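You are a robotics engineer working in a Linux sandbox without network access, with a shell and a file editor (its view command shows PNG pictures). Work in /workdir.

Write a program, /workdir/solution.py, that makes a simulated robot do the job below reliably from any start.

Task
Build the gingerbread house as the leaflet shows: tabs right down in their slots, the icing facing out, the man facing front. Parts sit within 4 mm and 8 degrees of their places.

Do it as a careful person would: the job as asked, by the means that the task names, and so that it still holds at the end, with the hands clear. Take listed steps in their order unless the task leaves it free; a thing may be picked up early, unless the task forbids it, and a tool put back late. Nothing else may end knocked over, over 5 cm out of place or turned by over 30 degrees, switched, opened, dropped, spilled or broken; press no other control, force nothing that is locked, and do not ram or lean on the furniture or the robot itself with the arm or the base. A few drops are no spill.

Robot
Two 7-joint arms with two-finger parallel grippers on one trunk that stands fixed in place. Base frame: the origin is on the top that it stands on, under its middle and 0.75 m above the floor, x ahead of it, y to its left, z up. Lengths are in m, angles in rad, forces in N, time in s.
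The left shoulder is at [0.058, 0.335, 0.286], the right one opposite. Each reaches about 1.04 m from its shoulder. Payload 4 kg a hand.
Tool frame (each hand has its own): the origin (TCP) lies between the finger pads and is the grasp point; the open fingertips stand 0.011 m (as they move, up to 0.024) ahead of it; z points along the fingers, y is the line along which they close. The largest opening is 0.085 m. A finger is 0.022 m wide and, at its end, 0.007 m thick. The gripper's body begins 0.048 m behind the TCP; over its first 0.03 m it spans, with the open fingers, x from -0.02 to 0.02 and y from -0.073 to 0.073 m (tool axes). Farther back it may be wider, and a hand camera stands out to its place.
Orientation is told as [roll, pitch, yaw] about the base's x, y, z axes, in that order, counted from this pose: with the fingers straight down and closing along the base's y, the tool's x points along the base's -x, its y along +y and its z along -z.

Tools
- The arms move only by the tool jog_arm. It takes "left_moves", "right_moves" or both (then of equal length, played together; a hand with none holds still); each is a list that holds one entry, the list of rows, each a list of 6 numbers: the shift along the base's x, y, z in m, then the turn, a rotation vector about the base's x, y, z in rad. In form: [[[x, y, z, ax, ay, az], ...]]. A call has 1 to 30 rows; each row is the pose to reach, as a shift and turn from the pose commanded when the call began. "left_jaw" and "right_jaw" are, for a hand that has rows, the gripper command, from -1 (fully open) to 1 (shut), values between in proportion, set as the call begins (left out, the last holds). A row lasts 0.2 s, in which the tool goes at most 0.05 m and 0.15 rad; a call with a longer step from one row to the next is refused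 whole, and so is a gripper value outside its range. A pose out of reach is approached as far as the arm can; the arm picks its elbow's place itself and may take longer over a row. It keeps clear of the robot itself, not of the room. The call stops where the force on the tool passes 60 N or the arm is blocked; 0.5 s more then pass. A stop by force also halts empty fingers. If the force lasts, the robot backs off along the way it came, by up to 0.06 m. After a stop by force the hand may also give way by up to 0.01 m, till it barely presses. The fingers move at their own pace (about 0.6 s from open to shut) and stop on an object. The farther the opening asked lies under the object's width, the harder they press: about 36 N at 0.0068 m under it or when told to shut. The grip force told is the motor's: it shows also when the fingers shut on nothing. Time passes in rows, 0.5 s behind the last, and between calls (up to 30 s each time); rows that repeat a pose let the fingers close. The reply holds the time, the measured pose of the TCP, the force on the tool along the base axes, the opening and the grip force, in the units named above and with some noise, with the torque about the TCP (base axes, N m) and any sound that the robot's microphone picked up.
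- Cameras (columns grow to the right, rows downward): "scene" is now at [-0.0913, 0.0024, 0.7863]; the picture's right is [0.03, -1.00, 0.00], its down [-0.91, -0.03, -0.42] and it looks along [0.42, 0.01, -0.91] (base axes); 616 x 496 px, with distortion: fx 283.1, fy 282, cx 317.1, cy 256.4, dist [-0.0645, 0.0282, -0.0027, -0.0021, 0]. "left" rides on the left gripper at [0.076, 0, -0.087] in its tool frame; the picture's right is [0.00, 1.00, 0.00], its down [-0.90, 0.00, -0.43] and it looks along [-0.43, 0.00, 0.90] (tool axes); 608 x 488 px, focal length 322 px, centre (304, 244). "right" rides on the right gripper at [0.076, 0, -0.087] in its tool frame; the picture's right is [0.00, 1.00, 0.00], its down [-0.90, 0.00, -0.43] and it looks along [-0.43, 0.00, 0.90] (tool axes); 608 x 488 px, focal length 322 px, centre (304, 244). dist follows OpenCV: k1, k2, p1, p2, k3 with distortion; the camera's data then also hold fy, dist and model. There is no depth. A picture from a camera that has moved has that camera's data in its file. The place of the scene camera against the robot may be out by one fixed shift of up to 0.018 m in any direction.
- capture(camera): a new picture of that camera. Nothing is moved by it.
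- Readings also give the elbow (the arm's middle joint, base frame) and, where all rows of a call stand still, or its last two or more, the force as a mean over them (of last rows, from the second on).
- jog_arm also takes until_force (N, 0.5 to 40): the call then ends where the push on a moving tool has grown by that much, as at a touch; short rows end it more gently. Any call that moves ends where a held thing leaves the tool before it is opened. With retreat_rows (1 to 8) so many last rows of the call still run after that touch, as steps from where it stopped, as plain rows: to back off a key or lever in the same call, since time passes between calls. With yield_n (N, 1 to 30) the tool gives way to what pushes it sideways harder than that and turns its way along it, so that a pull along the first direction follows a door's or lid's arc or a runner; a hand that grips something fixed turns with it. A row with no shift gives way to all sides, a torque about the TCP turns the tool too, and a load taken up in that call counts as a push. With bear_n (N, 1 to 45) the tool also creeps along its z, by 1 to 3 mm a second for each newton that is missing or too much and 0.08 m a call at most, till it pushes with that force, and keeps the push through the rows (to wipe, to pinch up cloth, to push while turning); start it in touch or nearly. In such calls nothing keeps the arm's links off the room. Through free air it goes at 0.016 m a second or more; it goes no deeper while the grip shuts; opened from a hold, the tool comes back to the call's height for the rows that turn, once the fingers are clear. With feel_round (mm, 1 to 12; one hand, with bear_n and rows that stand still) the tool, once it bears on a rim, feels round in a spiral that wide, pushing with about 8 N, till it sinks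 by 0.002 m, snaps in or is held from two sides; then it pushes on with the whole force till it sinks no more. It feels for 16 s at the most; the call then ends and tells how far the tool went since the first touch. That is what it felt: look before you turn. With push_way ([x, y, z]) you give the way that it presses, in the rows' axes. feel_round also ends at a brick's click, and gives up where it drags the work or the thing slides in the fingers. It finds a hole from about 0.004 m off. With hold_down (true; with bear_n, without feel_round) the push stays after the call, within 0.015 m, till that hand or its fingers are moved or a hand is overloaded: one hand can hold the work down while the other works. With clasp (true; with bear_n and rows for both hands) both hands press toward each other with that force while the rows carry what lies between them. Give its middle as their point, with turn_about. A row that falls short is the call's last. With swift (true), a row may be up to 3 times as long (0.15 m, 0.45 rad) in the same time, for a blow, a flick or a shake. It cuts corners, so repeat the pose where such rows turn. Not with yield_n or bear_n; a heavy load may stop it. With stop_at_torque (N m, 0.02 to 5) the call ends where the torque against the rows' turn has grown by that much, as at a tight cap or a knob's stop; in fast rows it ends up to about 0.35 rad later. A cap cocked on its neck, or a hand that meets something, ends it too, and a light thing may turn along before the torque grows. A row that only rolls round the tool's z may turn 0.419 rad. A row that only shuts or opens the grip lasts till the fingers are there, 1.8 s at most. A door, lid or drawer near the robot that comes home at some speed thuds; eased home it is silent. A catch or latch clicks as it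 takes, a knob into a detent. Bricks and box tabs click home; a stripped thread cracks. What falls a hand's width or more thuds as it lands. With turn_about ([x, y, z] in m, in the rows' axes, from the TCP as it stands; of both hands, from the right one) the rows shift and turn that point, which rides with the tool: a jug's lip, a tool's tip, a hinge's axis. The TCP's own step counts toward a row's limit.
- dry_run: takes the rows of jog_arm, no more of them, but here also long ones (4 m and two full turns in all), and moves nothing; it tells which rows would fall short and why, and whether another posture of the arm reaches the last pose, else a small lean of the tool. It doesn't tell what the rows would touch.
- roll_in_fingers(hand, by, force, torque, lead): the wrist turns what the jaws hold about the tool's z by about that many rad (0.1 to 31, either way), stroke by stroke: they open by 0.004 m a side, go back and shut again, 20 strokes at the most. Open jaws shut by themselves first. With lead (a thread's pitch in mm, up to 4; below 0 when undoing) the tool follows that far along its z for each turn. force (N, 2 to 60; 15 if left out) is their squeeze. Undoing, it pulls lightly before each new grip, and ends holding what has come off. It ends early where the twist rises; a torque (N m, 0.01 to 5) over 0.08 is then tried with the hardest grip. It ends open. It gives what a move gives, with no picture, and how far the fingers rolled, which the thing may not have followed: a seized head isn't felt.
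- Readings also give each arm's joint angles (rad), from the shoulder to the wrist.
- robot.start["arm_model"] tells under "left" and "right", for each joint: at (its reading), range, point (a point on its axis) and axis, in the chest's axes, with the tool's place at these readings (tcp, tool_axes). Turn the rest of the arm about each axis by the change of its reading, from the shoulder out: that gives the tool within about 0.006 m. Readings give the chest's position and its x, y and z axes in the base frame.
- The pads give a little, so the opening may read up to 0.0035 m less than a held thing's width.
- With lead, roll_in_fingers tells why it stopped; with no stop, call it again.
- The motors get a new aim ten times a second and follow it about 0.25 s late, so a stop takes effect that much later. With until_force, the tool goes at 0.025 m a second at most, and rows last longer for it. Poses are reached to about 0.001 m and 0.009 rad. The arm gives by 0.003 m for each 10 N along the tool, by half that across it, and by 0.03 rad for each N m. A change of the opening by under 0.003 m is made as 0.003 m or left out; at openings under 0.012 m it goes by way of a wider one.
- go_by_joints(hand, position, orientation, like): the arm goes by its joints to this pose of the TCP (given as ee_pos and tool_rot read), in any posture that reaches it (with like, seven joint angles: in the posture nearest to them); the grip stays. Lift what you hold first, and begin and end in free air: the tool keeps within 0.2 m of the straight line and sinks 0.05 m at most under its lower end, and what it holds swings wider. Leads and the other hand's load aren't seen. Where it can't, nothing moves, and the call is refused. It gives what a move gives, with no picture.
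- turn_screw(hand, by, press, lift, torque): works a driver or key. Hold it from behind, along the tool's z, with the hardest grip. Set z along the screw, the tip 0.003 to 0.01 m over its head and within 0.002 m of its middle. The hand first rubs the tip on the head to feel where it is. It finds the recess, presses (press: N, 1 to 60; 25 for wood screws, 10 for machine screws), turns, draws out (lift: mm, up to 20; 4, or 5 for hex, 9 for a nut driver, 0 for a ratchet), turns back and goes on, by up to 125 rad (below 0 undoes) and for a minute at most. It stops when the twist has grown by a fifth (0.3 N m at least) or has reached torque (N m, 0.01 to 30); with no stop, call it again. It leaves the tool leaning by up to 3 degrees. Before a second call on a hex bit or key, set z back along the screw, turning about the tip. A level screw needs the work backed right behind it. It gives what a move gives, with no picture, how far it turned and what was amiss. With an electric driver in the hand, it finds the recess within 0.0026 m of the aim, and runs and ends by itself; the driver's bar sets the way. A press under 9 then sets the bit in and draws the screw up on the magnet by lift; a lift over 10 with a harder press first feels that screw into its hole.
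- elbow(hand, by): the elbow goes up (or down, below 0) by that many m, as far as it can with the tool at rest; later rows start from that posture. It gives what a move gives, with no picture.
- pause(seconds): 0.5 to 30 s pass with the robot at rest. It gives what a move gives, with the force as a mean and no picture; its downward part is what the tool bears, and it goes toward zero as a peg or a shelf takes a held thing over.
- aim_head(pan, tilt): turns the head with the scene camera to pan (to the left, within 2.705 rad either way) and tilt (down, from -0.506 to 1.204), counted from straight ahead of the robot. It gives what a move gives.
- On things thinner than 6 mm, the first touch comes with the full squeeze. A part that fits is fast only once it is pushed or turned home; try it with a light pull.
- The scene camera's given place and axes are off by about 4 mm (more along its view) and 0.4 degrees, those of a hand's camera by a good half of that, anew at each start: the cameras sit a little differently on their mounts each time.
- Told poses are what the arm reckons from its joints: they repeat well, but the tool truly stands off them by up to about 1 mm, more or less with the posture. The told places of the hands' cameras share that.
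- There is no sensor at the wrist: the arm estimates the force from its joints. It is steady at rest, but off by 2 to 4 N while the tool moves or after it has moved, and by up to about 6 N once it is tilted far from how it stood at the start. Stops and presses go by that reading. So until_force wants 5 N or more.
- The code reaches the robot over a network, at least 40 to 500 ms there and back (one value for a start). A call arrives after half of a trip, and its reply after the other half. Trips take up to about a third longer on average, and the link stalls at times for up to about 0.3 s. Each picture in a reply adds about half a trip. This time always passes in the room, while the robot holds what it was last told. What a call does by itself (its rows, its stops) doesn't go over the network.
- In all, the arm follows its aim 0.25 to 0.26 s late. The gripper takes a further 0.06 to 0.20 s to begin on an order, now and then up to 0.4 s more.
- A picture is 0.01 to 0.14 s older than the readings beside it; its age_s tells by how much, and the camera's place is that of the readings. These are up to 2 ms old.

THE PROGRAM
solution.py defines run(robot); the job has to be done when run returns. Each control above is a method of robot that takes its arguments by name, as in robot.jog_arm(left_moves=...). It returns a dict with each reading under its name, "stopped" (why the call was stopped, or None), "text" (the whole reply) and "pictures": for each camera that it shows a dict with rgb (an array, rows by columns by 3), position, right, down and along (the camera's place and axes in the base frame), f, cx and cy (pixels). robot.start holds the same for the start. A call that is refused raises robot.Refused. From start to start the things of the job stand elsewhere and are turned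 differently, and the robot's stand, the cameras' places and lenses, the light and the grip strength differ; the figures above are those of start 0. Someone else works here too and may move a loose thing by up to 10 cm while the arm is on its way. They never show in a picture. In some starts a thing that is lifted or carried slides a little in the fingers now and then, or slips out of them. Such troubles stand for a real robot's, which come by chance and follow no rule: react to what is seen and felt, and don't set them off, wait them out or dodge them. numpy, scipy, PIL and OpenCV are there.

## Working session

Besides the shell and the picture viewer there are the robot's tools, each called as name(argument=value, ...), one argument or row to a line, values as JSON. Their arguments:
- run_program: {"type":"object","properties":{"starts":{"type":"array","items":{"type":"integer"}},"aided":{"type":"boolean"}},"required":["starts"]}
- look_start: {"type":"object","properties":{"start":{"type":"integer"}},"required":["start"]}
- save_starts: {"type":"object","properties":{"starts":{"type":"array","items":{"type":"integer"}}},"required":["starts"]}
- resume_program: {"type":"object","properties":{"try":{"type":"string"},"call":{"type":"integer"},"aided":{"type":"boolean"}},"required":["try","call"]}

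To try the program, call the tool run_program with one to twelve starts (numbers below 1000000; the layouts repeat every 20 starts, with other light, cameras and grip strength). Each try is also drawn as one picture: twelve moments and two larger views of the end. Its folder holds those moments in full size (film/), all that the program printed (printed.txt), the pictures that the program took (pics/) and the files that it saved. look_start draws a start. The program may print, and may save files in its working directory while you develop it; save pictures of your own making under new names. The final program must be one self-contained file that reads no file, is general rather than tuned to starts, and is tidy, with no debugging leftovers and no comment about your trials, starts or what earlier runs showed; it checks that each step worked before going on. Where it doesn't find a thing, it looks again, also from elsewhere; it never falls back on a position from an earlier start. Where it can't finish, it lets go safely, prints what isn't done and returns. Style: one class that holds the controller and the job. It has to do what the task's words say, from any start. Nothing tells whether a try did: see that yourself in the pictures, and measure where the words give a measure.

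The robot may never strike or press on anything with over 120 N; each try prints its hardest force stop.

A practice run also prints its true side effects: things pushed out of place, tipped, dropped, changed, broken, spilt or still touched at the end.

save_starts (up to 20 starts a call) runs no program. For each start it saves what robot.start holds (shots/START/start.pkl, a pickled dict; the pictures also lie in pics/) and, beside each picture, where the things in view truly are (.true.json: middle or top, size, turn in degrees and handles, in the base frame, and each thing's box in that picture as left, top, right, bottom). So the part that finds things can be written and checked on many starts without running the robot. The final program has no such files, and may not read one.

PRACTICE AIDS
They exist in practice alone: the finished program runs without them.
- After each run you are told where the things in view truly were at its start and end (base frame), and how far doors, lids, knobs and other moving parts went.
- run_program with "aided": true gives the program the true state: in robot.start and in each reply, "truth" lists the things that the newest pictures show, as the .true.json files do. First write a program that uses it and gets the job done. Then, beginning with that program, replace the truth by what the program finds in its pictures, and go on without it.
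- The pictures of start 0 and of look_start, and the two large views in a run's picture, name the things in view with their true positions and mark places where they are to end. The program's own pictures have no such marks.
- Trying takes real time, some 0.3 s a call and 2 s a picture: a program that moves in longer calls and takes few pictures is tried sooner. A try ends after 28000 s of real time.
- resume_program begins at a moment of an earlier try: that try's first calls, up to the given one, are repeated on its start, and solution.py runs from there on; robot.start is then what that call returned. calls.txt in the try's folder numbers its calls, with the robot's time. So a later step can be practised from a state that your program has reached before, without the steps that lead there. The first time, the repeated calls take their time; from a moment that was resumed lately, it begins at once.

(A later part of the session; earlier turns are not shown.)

run_program(
  starts=[121,122,123,124,125,126],
  aided=true,
)

```text
start 121: the program ran to its end; ended at 359 s after 189 calls; force stops 0; side effects: none; picture: runs/016_start121/film.png
truly, at the start (base frame, m): door gable middle [0.263, -0.143, 0.076], turned 45.0 degrees; window gable middle [0.173, -0.053, 0.076], turned 45.0 degrees; gingerbread wall middle [0.581, 0.204, 0.043], turned 45.0 degrees; gingerbread wall middle [0.507, 0.278, 0.043], turned 45.0 degrees; gingerbread fir middle [0.315, -0.251, 0.054], turned 45.0 degrees; gingerbread fir middle [0.704, 0.152, 0.054], turned 45.0 degrees; gingerbread man middle [0.376, -0.192, 0.05], turned 45.0 degrees; gingerbread roof middle [0.121, -0.197, 0.05], turned 135.0 degrees; gingerbread roof middle [0.646, 0.328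, 0.05], turned -45.0 degrees; candy stick middle [0.714, 0.1, 0.02], turned -124.0 degrees; lollipop middle [0.643, 0.092, 0.049], turned 45.0 degrees; lollipop middle [0.76, 0.209, 0.049], turned 45.0 degrees; gingerbread ground middle [0.407, 0.053, 0.019], turned 45.0 degrees; gingerbread leaflet middle [0.23, 0.237, 0.133], turned 45.0 degrees; gingerbread work board middle [0.435, 0.032, 0.013], turned 45.0 degrees
truly, at the end (base frame, m): door gable middle [0.263, -0.143, 0.076], turned 45.0 degrees; window gable middle [0.173, -0.053, 0.076], turned 45.0 degrees; gingerbread wall middle [0.429, 0.106, 0.047], turned 135.0 degrees; gingerbread wall middle [0.354, 0.032, 0.045], turned -45.0 degrees; gingerbread fir middle [0.315, -0.251, 0.054], turned 45.0 degrees; gingerbread fir middle [0.521, 0.07, 0.058], turned 45.0 degrees; gingerbread man middle [0.376, -0.192, 0.05], turned 45.0 degrees; gingerbread roof middle [0.121, -0.197, 0.05], turned 135.0 degrees; gingerbread roof middle [0.646, 0.328, 0.05], turned -45.0 degrees; candy stick middle [0.714, 0.1, 0.02], turned -124.0 degrees; lollipop middle [0.643, 0.092, 0.049], turned 45.0 degrees; lollipop middle [0.76, 0.209, 0.049], turned 45.0 degrees; gingerbread ground middle [0.407, 0.053, 0.019], turned 45.0 degrees; gingerbread work board middle [0.435, 0.032, 0.013], turned 45.0 degrees; gingerbread leaflet middle [0.23, 0.237, 0.133], turned 45.0 degrees
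truly, parts that move: spinner lid turns from 0 (shut) to 100 (open) degrees: -0 at the start, -0 to -0 on the way, -0 at the end; spinner basket turns from 0 (shut) to 360 (open) degrees: -0 at the start, -0 to -0 on the way, -0 at the end
wall: a move through free air did not arrive
fir: a move through free air did not arrive
wall: a move through free air did not arrive
wall: it is not in the hand
calls 189 t 358.5 site [406.62  52.81  25.89   0.     0.07  44.98]

start 122: the program ran to its end; ended at 890 s after 419 calls; force stops 0; side effects: none; picture: runs/016_start122/film.png
truly, at the start (base frame, m): door gable middle [0.263, -0.143, 0.076], turned 45.0 degrees; window gable middle [0.173, -0.053, 0.076], turned 45.0 degrees; gingerbread wall middle [0.581, 0.204, 0.043], turned 45.0 degrees; gingerbread wall middle [0.507, 0.278, 0.043], turned 45.0 degrees; gingerbread fir middle [0.315, -0.251, 0.054], turned 45.0 degrees; gingerbread fir middle [0.704, 0.152, 0.054], turned 45.0 degrees; gingerbread man middle [0.376, -0.192, 0.05], turned 45.0 degrees; gingerbread roof middle [0.121, -0.197, 0.05], turned 135.0 degrees; gingerbread roof middle [0.646, 0.328, 0.05], turned -45.0 degrees; candy stick middle [0.214, -0.079, 0.02], turned -145.0 degrees; lollipop middle [0.643, 0.092, 0.049], turned 45.0 degrees; lollipop middle [0.76, 0.209, 0.049], turned 45.0 degrees; gingerbread leaflet middle [0.224, 0.232, 0.133], turned 46.0 degrees; gingerbread ground middle [0.407, 0.053, 0.019], turned 45.0 degrees; gingerbread work board middle [0.435, 0.032, 0.013], turned 45.0 degrees
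truly, at the end (base frame, m): door gable middle [0.263, -0.143, 0.076], turned 45.0 degrees; window gable middle [0.173, -0.053, 0.076], turned 45.0 degrees; gingerbread wall middle [0.581, 0.204, 0.043], turned 45.0 degrees; gingerbread wall middle [0.507, 0.278, 0.043], turned 45.0 degrees; gingerbread fir middle [0.315, -0.251, 0.054], turned 45.0 degrees; gingerbread fir middle [0.704, 0.152, 0.054], turned 45.0 degrees; gingerbread man middle [0.376, -0.192, 0.05], turned 45.0 degrees; gingerbread roof middle [0.121, -0.197, 0.05], turned 135.0 degrees; gingerbread roof middle [0.646, 0.328, 0.05], turned -45.0 degrees; candy stick middle [0.214, -0.079, 0.02], turned -145.0 degrees; lollipop middle [0.577, 0.028, 0.017], turned 137.0 degrees; lollipop middle [0.76, 0.209, 0.049], turned 45.0 degrees; gingerbread ground middle [0.407, 0.053, 0.019], turned 45.0 degrees; gingerbread work board middle [0.435, 0.032, 0.013], turned 45.0 degrees; gingerbread leaflet middle [0.224, 0.232, 0.133], turned 46.0 degrees
truly, parts that move: spinner lid turns from 0 (shut) to 100 (open) degrees: -0 at the start, -0 to -0 on the way, -0 at the end; spinner basket turns from 0 (shut) to 360 (open) degrees: -0 at the start, -0 to -0 on the way, -0 at the end
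lollipop: a move through free air did not arrive
lollipop: it is not in the hand
lollipop: the fingers found no hold on its edges
lollipop: the fingers found no hold on its edges
lollipop: the fingers found no hold on its edges
lollipop: the fingers found no hold on its edges
lollipop: the fingers found no hold on its edges
Not done: lollipop
calls 419 t 888.7 site [405.78  53.34  26.52   0.11  -0.    45.04]

start 123: the program ran to its end; ended at 527 s after 400 calls; force stops 0; side effects: none; picture: runs/016_start123/film.png
truly, at the start (base frame, m): door gable middle [0.263, -0.143, 0.076], turned 45.0 degrees; window gable middle [0.173, -0.053, 0.076], turned 45.0 degrees; gingerbread wall middle [0.581, 0.204, 0.043], turned 45.0 degrees; gingerbread wall middle [0.507, 0.278, 0.043], turned 45.0 degrees; gingerbread fir middle [0.315, -0.251, 0.054], turned 45.0 degrees; gingerbread fir middle [0.704, 0.152, 0.054], turned 45.0 degrees; gingerbread man middle [0.376, -0.192, 0.05], turned 45.0 degrees; gingerbread roof middle [0.121, -0.197, 0.05], turned 135.0 degrees; gingerbread roof middle [0.646, 0.328, 0.05], turned -45.0 degrees; candy stick middle [0.445, -0.102, 0.02], turned 44.0 degrees; lollipop middle [0.643, 0.092, 0.049], turned 45.0 degrees; lollipop middle [0.76, 0.209, 0.049], turned 45.0 degrees; gingerbread ground middle [0.407, 0.053, 0.019], turned 45.0 degrees; gingerbread leaflet middle [0.23, 0.237, 0.133], turned 45.0 degrees; gingerbread work board middle [0.435, 0.032, 0.013], turned 45.0 degrees
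truly, at the end (base frame, m): door gable middle [0.263, -0.143, 0.076], turned 45.0 degrees; window gable middle [0.173, -0.053, 0.076], turned 45.0 degrees; gingerbread wall middle [0.581, 0.204, 0.043], turned 45.0 degrees; gingerbread wall middle [0.507, 0.278, 0.043], turned 45.0 degrees; gingerbread fir middle [0.39, -0.059, 0.058], turned 45.0 degrees; gingerbread fir middle [0.518, 0.073, 0.058], turned -136.0 degrees; gingerbread man middle [0.376, -0.192, 0.05], turned 45.0 degrees; gingerbread roof middle [0.121, -0.197, 0.05], turned 135.0 degrees; gingerbread roof middle [0.646, 0.328, 0.05], turned -45.0 degrees; candy stick middle [0.445, -0.102, 0.02], turned 44.0 degrees; lollipop middle [0.456, 0.149, 0.052], turned 45.0 degrees; lollipop middle [0.76, 0.208, 0.049], turned 45.0 degrees; gingerbread ground middle [0.405, 0.055, 0.019], turned 45.0 degrees; gingerbread work board middle [0.435, 0.032, 0.013], turned 45.0 degrees; gingerbread leaflet middle [0.23, 0.237, 0.133], turned 45.0 degrees
truly, parts that move: spinner lid turns from 0 (shut) to 100 (open) degrees: -0 at the start, -0 to -0 on the way, -0 at the end; spinner basket turns from 0 (shut) to 360 (open) degrees: -0 at the start, -0 to -0 on the way, -0 at the end
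lollipop: a move through free air did not arrive
fir: a move through free air did not arrive
fir: it is not in the hand
fir: it does not go into its place
fir: a move through free air did not arrive
fir: it is not in the hand
fir: it does not go into its place
fir: it does not go into its place
fir: it does not go into its place
fir: it does not go into its place
fir: it does not go into its place
Not done: fir
calls 400 t 526.4 site [405.63  54.5   26.03  -0.1   -0.07  45.38]

start 124: the program ran to its end; ended at 344 s after 189 calls; force stops 0; side effects: none; picture: runs/016_start124/film.png
truly, at the start (base frame, m): door gable middle [0.263, -0.143, 0.076], turned 45.0 degrees; window gable middle [0.173, -0.053, 0.076], turned 45.0 degrees; gingerbread wall middle [0.581, 0.204, 0.043], turned 45.0 degrees; gingerbread wall middle [0.507, 0.278, 0.043], turned 45.0 degrees; gingerbread fir middle [0.315, -0.251, 0.054], turned 45.0 degrees; gingerbread fir middle [0.704, 0.152, 0.054], turned 45.0 degrees; gingerbread man middle [0.376, -0.192, 0.05], turned 45.0 degrees; gingerbread roof middle [0.121, -0.197, 0.05], turned 135.0 degrees; gingerbread roof middle [0.646, 0.328, 0.05], turned -45.0 degrees; candy stick middle [0.566, -0.055, 0.02], turned 30.0 degrees; lollipop middle [0.643, 0.092, 0.049], turned 45.0 degrees; lollipop middle [0.76, 0.209, 0.049], turned 45.0 degrees; gingerbread leaflet middle [0.23, 0.237, 0.133], turned 45.0 degrees; gingerbread ground middle [0.407, 0.053, 0.019], turned 45.0 degrees; gingerbread work board middle [0.435, 0.032, 0.013], turned 45.0 degrees
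truly, at the end (base frame, m): door gable middle [0.263, -0.143, 0.076], turned 45.0 degrees; window gable middle [0.173, -0.053, 0.076], turned 45.0 degrees; gingerbread wall middle [0.321, 0.082, 0.03], turned 135.0 degrees; gingerbread wall middle [0.507, 0.278, 0.043], turned 45.0 degrees; gingerbread fir middle [0.39, -0.06, 0.058], turned 45.0 degrees; gingerbread fir middle [0.704, 0.152, 0.054], turned 45.0 degrees; gingerbread man middle [0.376, -0.192, 0.05], turned 45.0 degrees; gingerbread roof middle [0.121, -0.197, 0.05], turned 135.0 degrees; gingerbread roof middle [0.646, 0.328, 0.05], turned -45.0 degrees; candy stick middle [0.566, -0.055, 0.02], turned 30.0 degrees; lollipop middle [0.643, 0.092, 0.049], turned 45.0 degrees; lollipop middle [0.76, 0.209, 0.049], turned 45.0 degrees; gingerbread ground middle [0.407, 0.053, 0.019], turned 45.0 degrees; gingerbread work board middle [0.435, 0.032, 0.013], turned 45.0 degrees; gingerbread leaflet middle [0.224, 0.243, 0.133], turned 46.0 degrees
truly, parts that move: spinner lid turns from 0 (shut) to 100 (open) degrees: -0 at the start, -0 to -0 on the way, -0 at the end; spinner basket turns from 0 (shut) to 360 (open) degrees: -0 at the start, -0 to -0 on the way, -0 at the end
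fir: a move through free air did not arrive
fir: it is not in the hand
wall: a move through free air did not arrive
wall: it is not in the hand
wall: the fingers found no hold on its edges
wall: it is nowhere to be seen
wall: there is no room for the hand
wall: there is no room for the hand
wall: there is no room for the hand
Not done: wall
calls 189 t 343.5 site [406.91  53.31  25.88   0.02   0.1   45.01]

start 125: the program ran to its end; ended at 396 s after 218 calls; force stops 0; side effects: gh man broken; picture: runs/016_start125/film.png
truly, at the start (base frame, m): door gable middle [0.263, -0.143, 0.076], turned 45.0 degrees; window gable middle [0.173, -0.053, 0.076], turned 45.0 degrees; gingerbread wall middle [0.581, 0.204, 0.043], turned 45.0 degrees; gingerbread wall middle [0.507, 0.278, 0.043], turned 45.0 degrees; gingerbread fir middle [0.315, -0.251, 0.054], turned 45.0 degrees; gingerbread fir middle [0.704, 0.152, 0.054], turned 45.0 degrees; gingerbread man middle [0.376, -0.192, 0.05], turned 45.0 degrees; gingerbread roof middle [0.121, -0.197, 0.05], turned 135.0 degrees; gingerbread roof middle [0.646, 0.328, 0.05], turned -45.0 degrees; candy stick middle [0.498, -0.051, 0.02], turned -134.0 degrees; lollipop middle [0.643, 0.092, 0.049], turned 45.0 degrees; lollipop middle [0.76, 0.209, 0.049], turned 45.0 degrees; gingerbread ground middle [0.407, 0.053, 0.019], turned 45.0 degrees; gingerbread leaflet middle [0.23, 0.237, 0.133], turned 45.0 degrees; gingerbread work board middle [0.435, 0.032, 0.013], turned 45.0 degrees
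truly, at the end (base frame, m): door gable middle [0.263, -0.143, 0.076], turned 45.0 degrees; window gable middle [0.173, -0.053, 0.076], turned 45.0 degrees; gingerbread wall middle [0.581, 0.204, 0.043], turned 45.0 degrees; gingerbread wall middle [0.507, 0.278, 0.043], turned 45.0 degrees; gingerbread fir middle [0.315, -0.25, 0.054], turned 45.0 degrees; gingerbread fir middle [0.704, 0.152, 0.054], turned 45.0 degrees; gingerbread man middle [0.33, -0.137, 0.05], turned -39.0 degrees; gingerbread roof middle [0.121, -0.197, 0.05], turned 135.0 degrees; gingerbread roof middle [0.646, 0.328, 0.05], turned -45.0 degrees; candy stick middle [0.498, -0.051, 0.02], turned -134.0 degrees; lollipop middle [0.643, 0.092, 0.049], turned 45.0 degrees; lollipop middle [0.76, 0.209, 0.049], turned 45.0 degrees; gingerbread ground middle [0.407, 0.053, 0.019], turned 45.0 degrees; gingerbread work board middle [0.435, 0.032, 0.013], turned 45.0 degrees; gingerbread leaflet middle [0.23, 0.237, 0.133], turned 45.0 degrees
truly, parts that move: spinner lid turns from 0 (shut) to 100 (open) degrees: -0 at the start, -0 to -0 on the way, -0 at the end; spinner basket turns from 0 (shut) to 360 (open) degrees: -0 at the start, -0 to -0 on the way, -0 at the end
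man: a move through free air did not arrive
man: it is not in the hand
man: a move through free air did not arrive
man: it is not in the hand
man: it is nowhere to be seen
man: it is nowhere to be seen
man: it is nowhere to be seen
Not done: man
calls 218 t 395.2 site [406.71  52.65  25.91   0.11   0.09  44.98]

start 126: the program ran to its end; ended at 503 s after 279 calls; force stops 0; side effects: none; picture: runs/016_start126/film.png
truly, at the start (base frame, m): door gable middle [0.263, -0.143, 0.076], turned 45.0 degrees; window gable middle [0.173, -0.053, 0.076], turned 45.0 degrees; gingerbread wall middle [0.581, 0.204, 0.043], turned 45.0 degrees; gingerbread wall middle [0.507, 0.278, 0.043], turned 45.0 degrees; gingerbread fir middle [0.315, -0.251, 0.054], turned 45.0 degrees; gingerbread fir middle [0.704, 0.152, 0.054], turned 45.0 degrees; gingerbread man middle [0.376, -0.192, 0.05], turned 45.0 degrees; gingerbread roof middle [0.121, -0.197, 0.05], turned 135.0 degrees; gingerbread roof middle [0.646, 0.328, 0.05], turned -45.0 degrees; candy stick middle [0.542, -0.097, 0.02], turned 52.0 degrees; lollipop middle [0.643, 0.092, 0.049], turned 45.0 degrees; lollipop middle [0.76, 0.209, 0.049], turned 45.0 degrees; gingerbread leaflet middle [0.23, 0.237, 0.133], turned 45.0 degrees; gingerbread ground middle [0.407, 0.053, 0.019], turned 45.0 degrees; gingerbread work board middle [0.435, 0.032, 0.013], turned 45.0 degrees
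truly, at the end (base frame, m): door gable middle [0.263, -0.143, 0.076], turned 45.0 degrees; window gable middle [0.173, -0.053, 0.076], turned 45.0 degrees; gingerbread wall middle [0.581, 0.204, 0.043], turned 45.0 degrees; gingerbread wall middle [0.507, 0.278, 0.043], turned 45.0 degrees; gingerbread fir middle [0.315, -0.251, 0.054], turned 45.0 degrees; gingerbread fir middle [0.704, 0.152, 0.054], turned 45.0 degrees; gingerbread man middle [0.376, -0.192, 0.05], turned 45.0 degrees; gingerbread roof middle [0.121, -0.197, 0.05], turned 135.0 degrees; gingerbread roof middle [0.646, 0.328, 0.05], turned -45.0 degrees; candy stick middle [0.542, -0.097, 0.02], turned 52.0 degrees; lollipop middle [0.539, 0.007, 0.017], turned -83.0 degrees; lollipop middle [0.76, 0.209, 0.049], turned 45.0 degrees; gingerbread ground middle [0.407, 0.053, 0.019], turned 45.0 degrees; gingerbread work board middle [0.435, 0.032, 0.013], turned 45.0 degrees; gingerbread leaflet middle [0.23, 0.237, 0.133], turned 45.0 degrees
truly, parts that move: spinner lid turns from 0 (shut) to 100 (open) degrees: -0 at the start, -0 to -0 on the way, -0 at the end; spinner basket turns from 0 (shut) to 360 (open) degrees: -0 at the start, -0 to -0 on the way, -0 at the end
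lollipop: a move through free air did not arrive
lollipop: it is not in the hand
lollipop: the fingers found no hold on its edges
lollipop: the fingers found no hold on its edges
lollipop: the fingers found no hold on its edges
lollipop: the fingers found no hold on its edges
lollipop: the fingers found no hold on its edges
Not done: lollipop
calls 279 t 502.3 site [407.05  52.58  25.73  -0.08  -0.01  45.04]
```

```bash
cd /workdir; cat > dev/sum.sh <<'EOF'
#!/bin/bash
# sum.sh runglob [pattern]
for r in runs/$1; do echo "## $r"; grep -h -E "${2:-^(PIN|EDGES|GRIP|INSPECT|REVIEW|!!!|=====)}" $r/detail.txt | sed -E "s/array//g; s/  +/ /g; s/\[ /[/g; s/a move through free air did not arrive/STOP/; s/\. /. /g; s/'up', //" | cut -c1-${3:-150}; done
EOF
chmod +x dev/sum.sh; dev/sum.sh "016_start12[1345]"
```

```text
## runs/016_start121
===== wall call 21
GRIP wall left 1 0.0076 5.4
!!! FORCED DROP wall 13 17
!!! wall: STOP
INSPECT wall 0.4 0.3 m 0.60/210
===== fir call 47
GRIP fir left 3 0.0072 8.9
!!! FORCED DROP fir 7 9
!!! fir: STOP
INSPECT fir 1.4 1.3 m 0.51/227
===== wall call 68
GRIP wall left 7 0.0064 4.9
!!! FORCED DROP wall 4 14
!!! wall: STOP
!!! wall: it is not in the hand
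PIN 0 wall m 0.69/770 (([153., 52., -2.]), ([-0.23, 0.97, 0.01])) TRUE [0.24 -0.72 0.32] 45.0 90 1.0
EDGES wall left [0. 0. 30.6] offers False gap 11.1 cost 6.8
GRIP wall left 1 0.0604 5.7
PIN 1 wall m 0.70/385 (([-39., -160., -3.]), ([0.02, 1. , 0.02])) TRUE [-0.17 -0.04 -1.2 ] -45.0 90 1.2
EDGES wall right [-41. 0. 35.4] offers True gap 7.0 cost 1.9
GRIP wall right 5 0.048 4.4
PIN 2 wall m 0.51/120 (([-58., -108., 184.]), ([0.02, 0.1 , 0.99])) TRUE [1.67 2.95 -1.08] -168.0 0 0.1
GRIP wall left 1 0.0072 4.9
INSPECT wall 1.5 1.1 m 0.47/166
REVIEW wall 1.3 0.6 m 0.65/579 TRUE [1.97 0.34 0.64] 135.0 0
REVIEW wall 5.8 2.1 m 0.59/408 TRUE [-0.56 -0.11 3.19] -45.0 0
REVIEW fir 0.4 0.5 m 0.41/529 TRUE [0.95 -0.77 -0.66] 45.0 0
## runs/016_start123
===== lollipop call 21
GRIP lollipop left 1 0.0095 5.4
!!! FORCED DROP lollipop 8 9
!!! lollipop: STOP
INSPECT lollipop 2.8 4.9 m 0.75/109
GRIP lollipop left 1 0.01 2.5
INSPECT lollipop 3.0 5.1 m 0.70/105
GRIP lollipop left 1 0.01 1.4
INSPECT lollipop 3.0 5.4 m 0.68/103
GRIP lollipop left 5 0.0095 5.3
INSPECT lollipop 3.1 5.5 m 0.64/103
GRIP lollipop left 1 0.01 2.8
INSPECT lollipop 3.0 5.2 m 0.64/104
GRIP lollipop left 1 0.01 1.9
INSPECT lollipop 0.6 0.6 m 0.70/106
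===== fir call 91
GRIP fir left 1 0.0077 7.9
!!! FORCED DROP fir 1 11
!!! fir: STOP
!!! fir: it is not in the hand
PIN 0 fir m 0.51/178 (([-281., -149., 28.]), ([-0. , 0.01, 1. ])) TRUE [-0.06 0.36 -0.52] 45.0 0 1.2
GRIP fir left 1 0.0077 8.9
!!! fir: it does not go into its place
INSPECT fir 1.4 1.7 m 0.48/201
===== fir call 163
GRIP fir left 3 0.0071 9.2
!!! FORCED DROP fir 4 9
!!! fir: STOP
!!! fir: it is not in the hand
PIN 1 fir m 0.35/753 (([179., -55., -10.]), ([0.03, 1. , -0.02])) TRUE [0.49 -0.07 0.07] 47.0 90 1.7
EDGES fir left [0. 0. 19.] offers False gap 5.1 cost 7.2
GRIP fir left 1 0.05 7.5
PIN 2 fir m 0.44/522 (([40., -159., -4.]), ([-0.25, 0.97, -0.03])) TRUE [0.42 -0.92 -0.43] 43.0 89 1.5
EDGES fir right [0. 0. 19.] offers True gap 3.8 cost 1.9
GRIP fir right 1 0.0503 5.6
PIN 3 fir m 0.34/39 (([-18., -124., 215.]), ([-0. , 0.02, 1. ])) TRUE [-0.63 -0.17 -2.23] 9.0 1 0.1
GRIP fir left 1 0.0077 9.8
!!! fir: it does not go into its place
!!! fir: it does not go into its place
!!! fir: it does not go into its place
!!! fir: it does not go into its place
!!! fir: it does not go into its place
!!! Not done: fir
REVIEW fir 1.4 1.7 m 0.45/557 TRUE [-0.49 -0.1 -1.68] 45.0 0
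REVIEW lollipop 0.6 0.3 m 0.64/359 TRUE [-0.38 0.53 -0.31] 45.0 0
## runs/016_start124
===== fir call 21
GRIP fir left 1 0.0076 6.3
!!! FORCED DROP fir 2 11
!!! fir: STOP
!!! fir: it is not in the hand
PIN 0 fir m 0.58/200 (([-281., -150., 28.]), ([-0.01, 0.01, 1. ])) TRUE [0.27 -0.41 -0.06] 46.0 0 1.2
GRIP fir left 1 0.0076 6.7
INSPECT fir 1.7 1.9 m 0.58/244
===== wall call 65
GRIP wall left 1 0.0076 8.1
!!! FORCED DROP wall 5 17
!!! wall: STOP
!!! wall: it is not in the hand
PIN 1 wall m 0.50/455 (([107., 184., 19.]), ([0.13, 0.6 , 0.79])) TRUE? [(([99., 21., 31.]), 0), (([230., 88., 17.]), 0)] 1.0
EDGES wall right [41. 0. 35.4] offers True gap 1.7 cost 2.1
GRIP wall right 7 0.0454 0.1
!!! wall: the fingers found no hold on its edges
PIN 2 wall m 0.61/706 (([128., -6., 5.]), ([-0.28, 0.95, -0.15])) TRUE [-1.86 -0.78 -3.04] 85.0 99 0.9
EDGES wall left [-15. 0. 30.6] offers False gap 9.0 cost 7.0
GRIP wall left 1 0.0605 6.2
PIN 3 wall m 0.25/253 False TRUE? [(([-40., 81., 4.]), 90), (([230., 88., 17.]), 0)] 1.2
!!! wall: it is nowhere to be seen
PIN 4 wall m 0.29/284 (([-97., 188., 10.]), ([0.63, -0.04, -0.78])) TRUE? [(([-40., 81., 4.]), 90), (([230., 88., 17.]), 0)] 1.3
!!! wall: there is no room for the hand
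!!! wall: there is no room for the hand
!!! wall: there is no room for the hand
!!! Not done: wall
REVIEW fir 1.2 1.5 m 0.47/593 TRUE [-0.84 0.25 -1.29] 45.0 0
## runs/016_start125
===== man call 21
GRIP man left 1 0.0428 4.0
!!! FORCED DROP man 9 18
!!! man: STOP
!!! man: it is not in the hand
PIN 0 man m 0.78/357 (([-224., -139., -2.]), ([0.32, 0.94, -0.14])) TRUE [0.09 -0.01 -0.94] 2.0 98 0.8
EDGES man left [0. 0. 12.] offers False gap 6.5 cost 7.2
GRIP man left 1 0.0345 10.9
PIN 1 man m 0.77/343 (([-120., -162., -7.]), ([-0., 1., -0.])) TRUE [0.08 0.46 -0.65] 45.0 90 0.8
EDGES man right [0. 0. 12.] offers True gap 8.3 cost 1.7
GRIP man right 1 0.0345 11.2
PIN 2 man m 1.00/26 (([-20., -126., 218.]), ([-0.04, -0.1 , 0.99])) TRUE [0.78 0.14 -1.48] -170.0 1 0.1
PIN 3 man m 0.63/37 (([-16., -125., 217.]), ([0.03, -0.02, 1. ])) TRUE [-0.5 0.6 -1.15] -174.0 7 0.1
PIN 4 man m 0.79/347 (([-140., -162., -7.]), ([0. , 1. , -0.01])) TRUE [-0.01 0.89 -0.5 ] -104.0 90 0.8
EDGES man right [0. 0. 12.] offers True gap 8.3 cost 1.8
GRIP man right 1 0.0345 11.9
PIN 5 man m 0.94/29 (([-22., -131., 214.]), ([0.01, -0.08, 1. ])) TRUE [1.69 6.12 2.36] -170.0 2 0.1
GRIP man left 7 0.04 2.0
!!! man: STOP
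!!! man: it is not in the hand
PIN 6 man m 0.17/185 False TRUE? [(([-189., -80., 24.]), 0)] 0.9
!!! man: it is nowhere to be seen
PIN 7 man m 0.23/204 False TRUE? [(([-189., -80., 24.]), 0)] 0.9
!!! man: it is nowhere to be seen
PIN 8 man m 0.17/197 False TRUE? [(([-189., -80., 24.]), 0)] 0.9
!!! man: it is nowhere to be seen
!!! Not done: man
```

```bash
cd /workdir && cat > dev/seg.sh <<'EOF'
#!/bin/bash
# seg.sh run fromcall tocall [width] [grep -v pattern]
awk -v a=$2 -v b=$3 '/^[0-9]+ /{n=$1} n>=a&&n<=b' runs/$1/detail.txt | grep -v -E "${5:-^  cams|^  rows|^plan}" | sed -E 's/ jL.*//; s/; the commanded.*//; s/  +/ /g; s/\[ /[/g; s/^([0-9]+) [0-9.]+ jog/\1/' | cut -c1-${4:-130}
EOF
chmod +x dev/seg.sh; grep -n -B12 "GRIP wall left 7" runs/016_start121/detail.txt | grep -E "jog" | sed -E 's/ jL.*//; s/  +/ /g' | cut -c1-110; echo; grep -B8 -A2 -E "GRIP wall right|GRIP wall left 1 0.060" runs/016_start121/detail.txt | grep -E "jog|GRIP" | sed -E 's/ jL.*//; s/  +/ /g' | cut -c1-130; echo; grep -B12 -A4 -E "GRIP man left 7" runs/016_start125/detail.txt | grep -E "jog|GRIP" | sed -E 's/ jL.*//; s/  +/ /g' | cut -c1-150; echo;  grep -m1 -B16 -A2 -E "found no hold" runs/016_start126/detail.txt | sed -E 's/ jL.*//; s/  +/ /g' | cut -c1-150
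```

```text
125-70 141.8 jog 7 l [230.3 89.8 109.9] F [-0.9, -0.4, 2.1] w 0.018 0.0 
129-72 145.4 jog 8 lU [229.8 90.7 55.4] F [-0.7, -1.8, 2.2] w 0.018 0.1 
130-73 146.9 jog 2 l [229.8 90.6 55.6] F [-0.8, -1.1, 2.3] w 0.0068 25.6 
131-74 148.1 jog 1 l [229.8 90.6 55.6] F [-0.7, -1.3, 2.3] w 0.012 0.2 
132-75 149.5 jog 2 l [229.8 90.6 55.5] F [-0.9, -1.4, 2.3] w 0.006 31.8 
133-76 150.6 jog 1 l [229.8 90.6 55.5] F [-0.6, -1.2, 2.4] w 0.012 0.0 
134-77 152.0 jog 2 l [229.8 90.6 55.5] F [-1.0, -1.4, 2.3] w 0.0064 1.4 
135-78 153.2 jog 1 l [229.8 90.6 55.5] F [-0.9, -1.1, 2.7] w 0.0124 0.0 
136-79 155.0 jog 2 l [229.8 90.6 55.5] F [-0.7, -1.4, 2.2] w 0.0064 4.9 

104 198.5 jog 10 l [173.7 52.8 89.3] F [-2.0, 0.2, 1.8] w 0.0852 0.0 
106 199.9 jog 1 l [164.5 52.2 49.9] F [-1.8, 0.4, 1.3] w 0.0852 0.1 
108 201.9 jog 1 l [162.3 51.5 42.7] F [-0.6, -0.9, 1.5] w 0.0732 0.0 
109 204.3 jog 7 lU [154. 51.1 5.2] F [0.0, 0.2, 3.4] w 0.0732 0.1 
110 205.2 jog 1 l [155.7 51.5 8.7] F [-0.8, 0.0, 0.8] w 0.0732 0.0 
111 206.8 jog 2 l [155.5 51.2 9.7] F [-1.4, 1.3, 3.6] w 0.0604 5.7 
GRIP wall left 1 0.0604 5.7
112 208.5 jog 5 l [160.3 51.2 32.5] F [-1.7, -0.5, 0.0] w 0.06 5.5 
113 213.1 jog 17 l [ -39.8 -160.6 45.4] F [-1.0, -0.4, 1.4] w 0.06 5.3 
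137 257.8 jog 1 r [ -44.2 -119.8 44.4] F [-0.5, 0.2, 1.0] w 0.064 0.0 
138 260.1 jog 7 rU [ -44.4 -118.2 6.8] F [-0.3, -0.4, 0.3] w 0.064 0.0 
139 261.0 jog 1 r [ -44.3 -118.6 11. ] F [-1.3, 0.7, -0.9] w 0.0644 0.1 
140 263.3 jog 2 r [ -44.7 -118.6 10.3] F [0.1, 1.1, 0.8] w 0.0512 0.1 stopped in row 2 (right hand): the held thing left the tool;
141 264.4 jog 1 r [ -44.6 -118.6 10.4] F [0.1, 1.2, 0.8] w 0.0556 0.0 
142 265.8 jog 2 r [ -44.6 -118.6 10.5] F [-0.2, 1.1, 1.0] w 0.0484 2.1 
143 267.0 jog 1 r [ -44.6 -118.6 10.5] F [0.0, 1.2, 0.8] w 0.0552 0.0 
144 268.4 jog 2 r [ -44.6 -118.6 10.6] F [-0.3, 1.0, 1.2] w 0.048 4.4 
GRIP wall right 5 0.048 4.4
145 270.2 jog 5 r [ -44.4 -119.6 34.7] F [0.1, 1.4, 0.0] w 0.048 4.6 
146 275.7 jog 24 r [ -30.2 -140.1 189.9] F [1.4, 1.5, 2.0] w 0.048 4.2 

136 263.5 jog 8 l [ -25.5 -136.5 289.5] F [1.4, -2.2, 0.3] w 0.054 0.1 
138 266.7 jog 8 lU [ -23.7 -130.8 235.7] F [3.1, -0.8, 0.7] w 0.054 0.1 
139 268.0 jog 2 l [ -23.9 -130.3 235.2] F [2.2, -0.7, -0.2] w 0.042 0.3 
140 269.0 jog 1 l [ -23.9 -130.3 235.2] F [2.7, -0.7, 0.0] w 0.048 0.1 
141 270.9 jog 2 l [ -24. -130.1 235.4] F [2.8, -0.5, 0.1] w 0.0428 0.1 stopped in row 2 (left hand): the held thing left the tool; the commanded pose 
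142 271.9 jog 1 l [ -24. -130.1 235.4] F [2.7, -0.5, 0.3] w 0.048 0.1 
143 273.1 jog 2 l [ -24. -130.2 235.4] F [2.9, -0.3, 0.1] w 0.04 0.3 
144 274.2 jog 1 l [ -24. -130.2 235.4] F [2.6, -0.5, 0.2] w 0.048 0.1 
145 275.4 jog 2 l [ -24. -130.2 235.4] F [3.0, -0.6, 0.2] w 0.04 2.0 
GRIP man left 7 0.04 2.0
146 277.2 jog 1 r [ -30.1 -140.5 189.6] F [1.2, -0.8, -1.7] w 0.046 0.0 
147 278.8 jog 5 r [ -64.8 -189.9 190.1] F [-0.7, 1.6, -0.5] w 0.046 0.2 
148 280.1 jog 3 l [ -24. -129.7 255.7] F [-0.3, -0.2, -0.3] w 0.0404 3.1 
149 284.5 jog 19 r [-260.3 -500.7 249.1] F [-1.7, -0.3, 0.2] w 0.0852 0.1 

47 94.9 jog 14 l [-100. 19.8 219.5] F [1.7, 1.3, 0.0] w 0.0847 0.0 
 fit 25 9 lollipop m 0.38/264 moved [-1.34 -1.88 0.41 -2.73 -0.11 3.9 ] at [202.71 -39.38 -14.56 -77.73 -37.46 33.23]
 fit 26 9 lollipop m 0.37/259 moved [ 1.22 1.87 0.76 2.52 -0.34 4.96] at [ 201.32 -40.91 -13.25 46.97 -96.77 -109.25]
 fit 27 9 lollipop m 0.37/269 moved [-1.53 -0.11 0.01 -1.92 1.04 2.42] at [201.9 -40.32 -13.45 -79.26 -36.72 32.6 ]
 fit 28 9 lollipop m 0.40/280 moved [ 1.61 0.79 0.15 2.16 -1.31 4.81] at [ 201.94 -40.26 -13.54 45.6 -96. -107.63]
PIN 0 lollipop m 0.38/264 (array([160., 2., -9.]), 'up', array([ 0.09, -0.99, 0.09])) TRUE [-21.82 -6.89 2.48] 33.0 90 0.6
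EDGES lollipop right [ 0. 0. 59.8] offers True gap 2.0 cost 2.6
50 100.5 jog 14 l [379.7 119.8 300. ] F [-0.1, 0.2, 0.9] w 0.0847 0.1 
51 103.5 jog 12 r [161.1 -10.4 88.9] F [-2.6, 1.7, -0.8] w 0.0852 0.1 
53 104.7 jog 1 r [159.5 -5.1 48. ] F [-0.8, 1.8, -0.8] w 0.0852 0.1 
 fit 29 [23, 24] lollipop m 0.31/44 moved [ 0.7 -0.04 0.61 -0.23 0.03 0.05] at [202.75 -38.47 -14.4 -77.97 -37.49 33.19]
 fit 30 [23, 24] lollipop m 0.36/43 moved [ 0.62 -0.03 0.56 -0.11 0.39 -0.12] at [202.74 -38.56 -14.42 -77.87 -37.27 32.82]
55 106.2 jog 1 r [159.6 -3.8 38.6] F [-1.4, 0.7, 0.5] w 0.0396 0.1 
56 108.3 jog 7 rU [160.4 -0.7 16.4] F [-0.7, 1.7, -1.1] w 0.0396 0.0 stopped in row 7 (right hand): the force on the tool changed by as much as was as
57 109.1 jog 1 r [160.1 -0.6 19.2] F [-0.8, 1.0, -1.2] w 0.0396 0.1 
58 110.8 jog 5 r [159.7 -7.1 68.7] F [-2.3, 0.8, -2.0] w 0.0396 0.0 
!!! lollipop: the fingers found no hold on its edges
59 114.8 jog 17 r [-261.3 -500.3 250.4] F [0.0, 2.2, 1.5] w 0.0852 0.1 
60 118.8 jog 13 l [-69.4 50.2 199.3] F [0.8, 0.0, 0.3] w 0.0847 0.1 
```

```bash
cd /workdir && for r in runs/016_*; do echo $r; grep -E "^[0-9]+ [0-9.]+ jog [12] [lr] " $r/detail.txt | awk '{for(i=1;i<=NF;i++) if($i=="w"){w=$(i+1);f=$(i+2)}; if($4==2 && (f>0.5||w<0.0105||/left the/)) printf "%s%s:%.1f/%s%s ", $5,$1,w*1000,f,(/left the/?"L":"")} END{print ""}'; done; for r in runs/015_*; do echo $r; grep EXPG $r/detail.txt | grep -v air | awk '{printf "%s>%s:%s ", $(NF-3),$(NF-2),$(NF-1)} END{print ""}'; done; grep -m3 -i jaw runs/016_start121/calls.txt | cut -c1-200; sed -n 73,76p runs/016_start121/calls.txt | cut -c1-300
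```

```text
runs/016_start121
l26:7.6/5.4 l52:7.2/27.7 l54:7.2/8.9 l73:6.8/25.6 l75:6.0/31.8 l77:6.4/1.4 l79:6.4/4.9 l111:60.4/5.7 r140:51.2/0.1L r142:48.4/2.1 r144:48.0/4.4 l154:7.2/4.9 
runs/016_start122
l26:9.2/2.9L r58:26.8/7.1 r93:27.2/6.5 r128:27.2/6.1 r238:27.6/5.4 r298:26.8/6.1 r333:27.2/6.4 r368:27.2/5.6 
runs/016_start123
l26:9.5/5.4 l37:9.5/3.5 l45:10.0/2.5 l54:10.0/1.4 l55:10.0/1.4 l63:10.0/0.4 l65:10.0/0.1 l67:9.5/5.3 l68:9.5/5.6 l76:10.0/2.8 l85:10.0/1.9 l96:7.7/7.9 l124:7.7/8.9 l168:7.1/27.6 l170:7.1/9.2 l202:50.0/7.5 r231:50.3/5.6 l240:7.7/9.8 
runs/016_start124
l26:7.6/6.3 l28:7.6/6.1 l54:7.6/6.7 l70:7.6/8.1 l137:60.5/6.2 
runs/016_start125
l26:42.8/4.0 l58:34.5/10.9 r87:34.5/11.2 r130:34.5/11.9 l141:42.8/0.1L l145:40.0/2.0 
runs/016_start126
l26:9.6/4.4 r83:26.9/4.0 r143:27.1/5.2 r203:26.9/4.0 
runs/015_start101
18>7.13:8.1/0.2 12>7.13:8.1/0.0 12>7.13:7.5/5.1 18>7.13:8.1/3.1 12>6.98:8.1/2.0 12>6.98:8.1/1.3 18>6.98:8.1/0.5 12>6.98:6.8/25.2 12>7.3:8.1/0.4 12>6.98:7.5/5.2 10.5>6.98:8.1/2.0 10.5>7.13:8.1/0.0 12>6.98:7.5/5.1 12>7.05:8.1/2.7 12>7.05:8.1/1.8 12>6.85:8.1/1.3 18>5.7:7.5/6.5 18>5.7:7.5/10.0 18>6.0:6.4/27.5 30>5.7:7.5/6.2 30>6.2:6.8/28.9 
runs/015_start106
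18>7.13:8.1/3.4 12>7.13:8.1/1.4 12>7.13:8.1/0.5 18>7.13:8.1/0.6 12>6.98:7.2/21.9 12>7.3:8.1/2.0 12>6.98:8.1/1.6 10.5>6.98:7.5/23.4 18>5.7:7.5/7.4 18>5.7:7.5/8.9 18>6.0:7.5/24.6 30>5.7:7.5/6.0 30>6.2:7.2/24.4 
runs/015_start112
18>7.13:8.0/2.2 12>7.13:8.0/1.4 12>7.13:8.0/0.7 18>7.13:8.0/0.5 12>6.98:7.6/5.5 12>6.98:7.6/3.1 18>6.98:8.0/2.2 12>6.98:8.0/1.1 12>6.9:7.1/24.6 12>7.3:8.0/0.0 12>6.98:7.6/4.1 10.5>6.98:8.0/2.3 10.5>7.13:8.0/0.3 12>6.98:7.6/5.5 12>7.05:7.6/3.1 12>7.05:8.0/2.0 12>6.85:8.0/1.1 18>5.7:7.6/6.1 18>5.7:7.6/9.4 18>6.0:6.4/26.7 30>5.7:6.0/26.4 
runs/015_start116
18>7.13:7.6/2.9 12>7.13:8.0/1.3 12>7.13:8.0/0.6 18>7.13:8.0/0.0 12>6.98:7.6/3.1 12>6.98:8.0/0.7 18>6.98:7.6/14.6 12>7.3:8.0/1.2 12>6.98:7.6/3.7 10.5>6.98:8.0/2.1 10.5>7.13:8.0/1.3 12>6.98:7.6/14.9 18>5.7:7.6/4.0 18>5.7:7.6/4.7 18>6.0:7.6/5.1 12>5.7:7.6/5.3 12>6.0:7.6/5.0 18>5.4:7.6/5.4 30>5.7:7.6/5.4 30>6.2:7.6/15.7 
73 146.9 s jog_arm
74 148.1 s jog_arm
75 149.5 s jog_arm
76 150.6 s jog_arm
```

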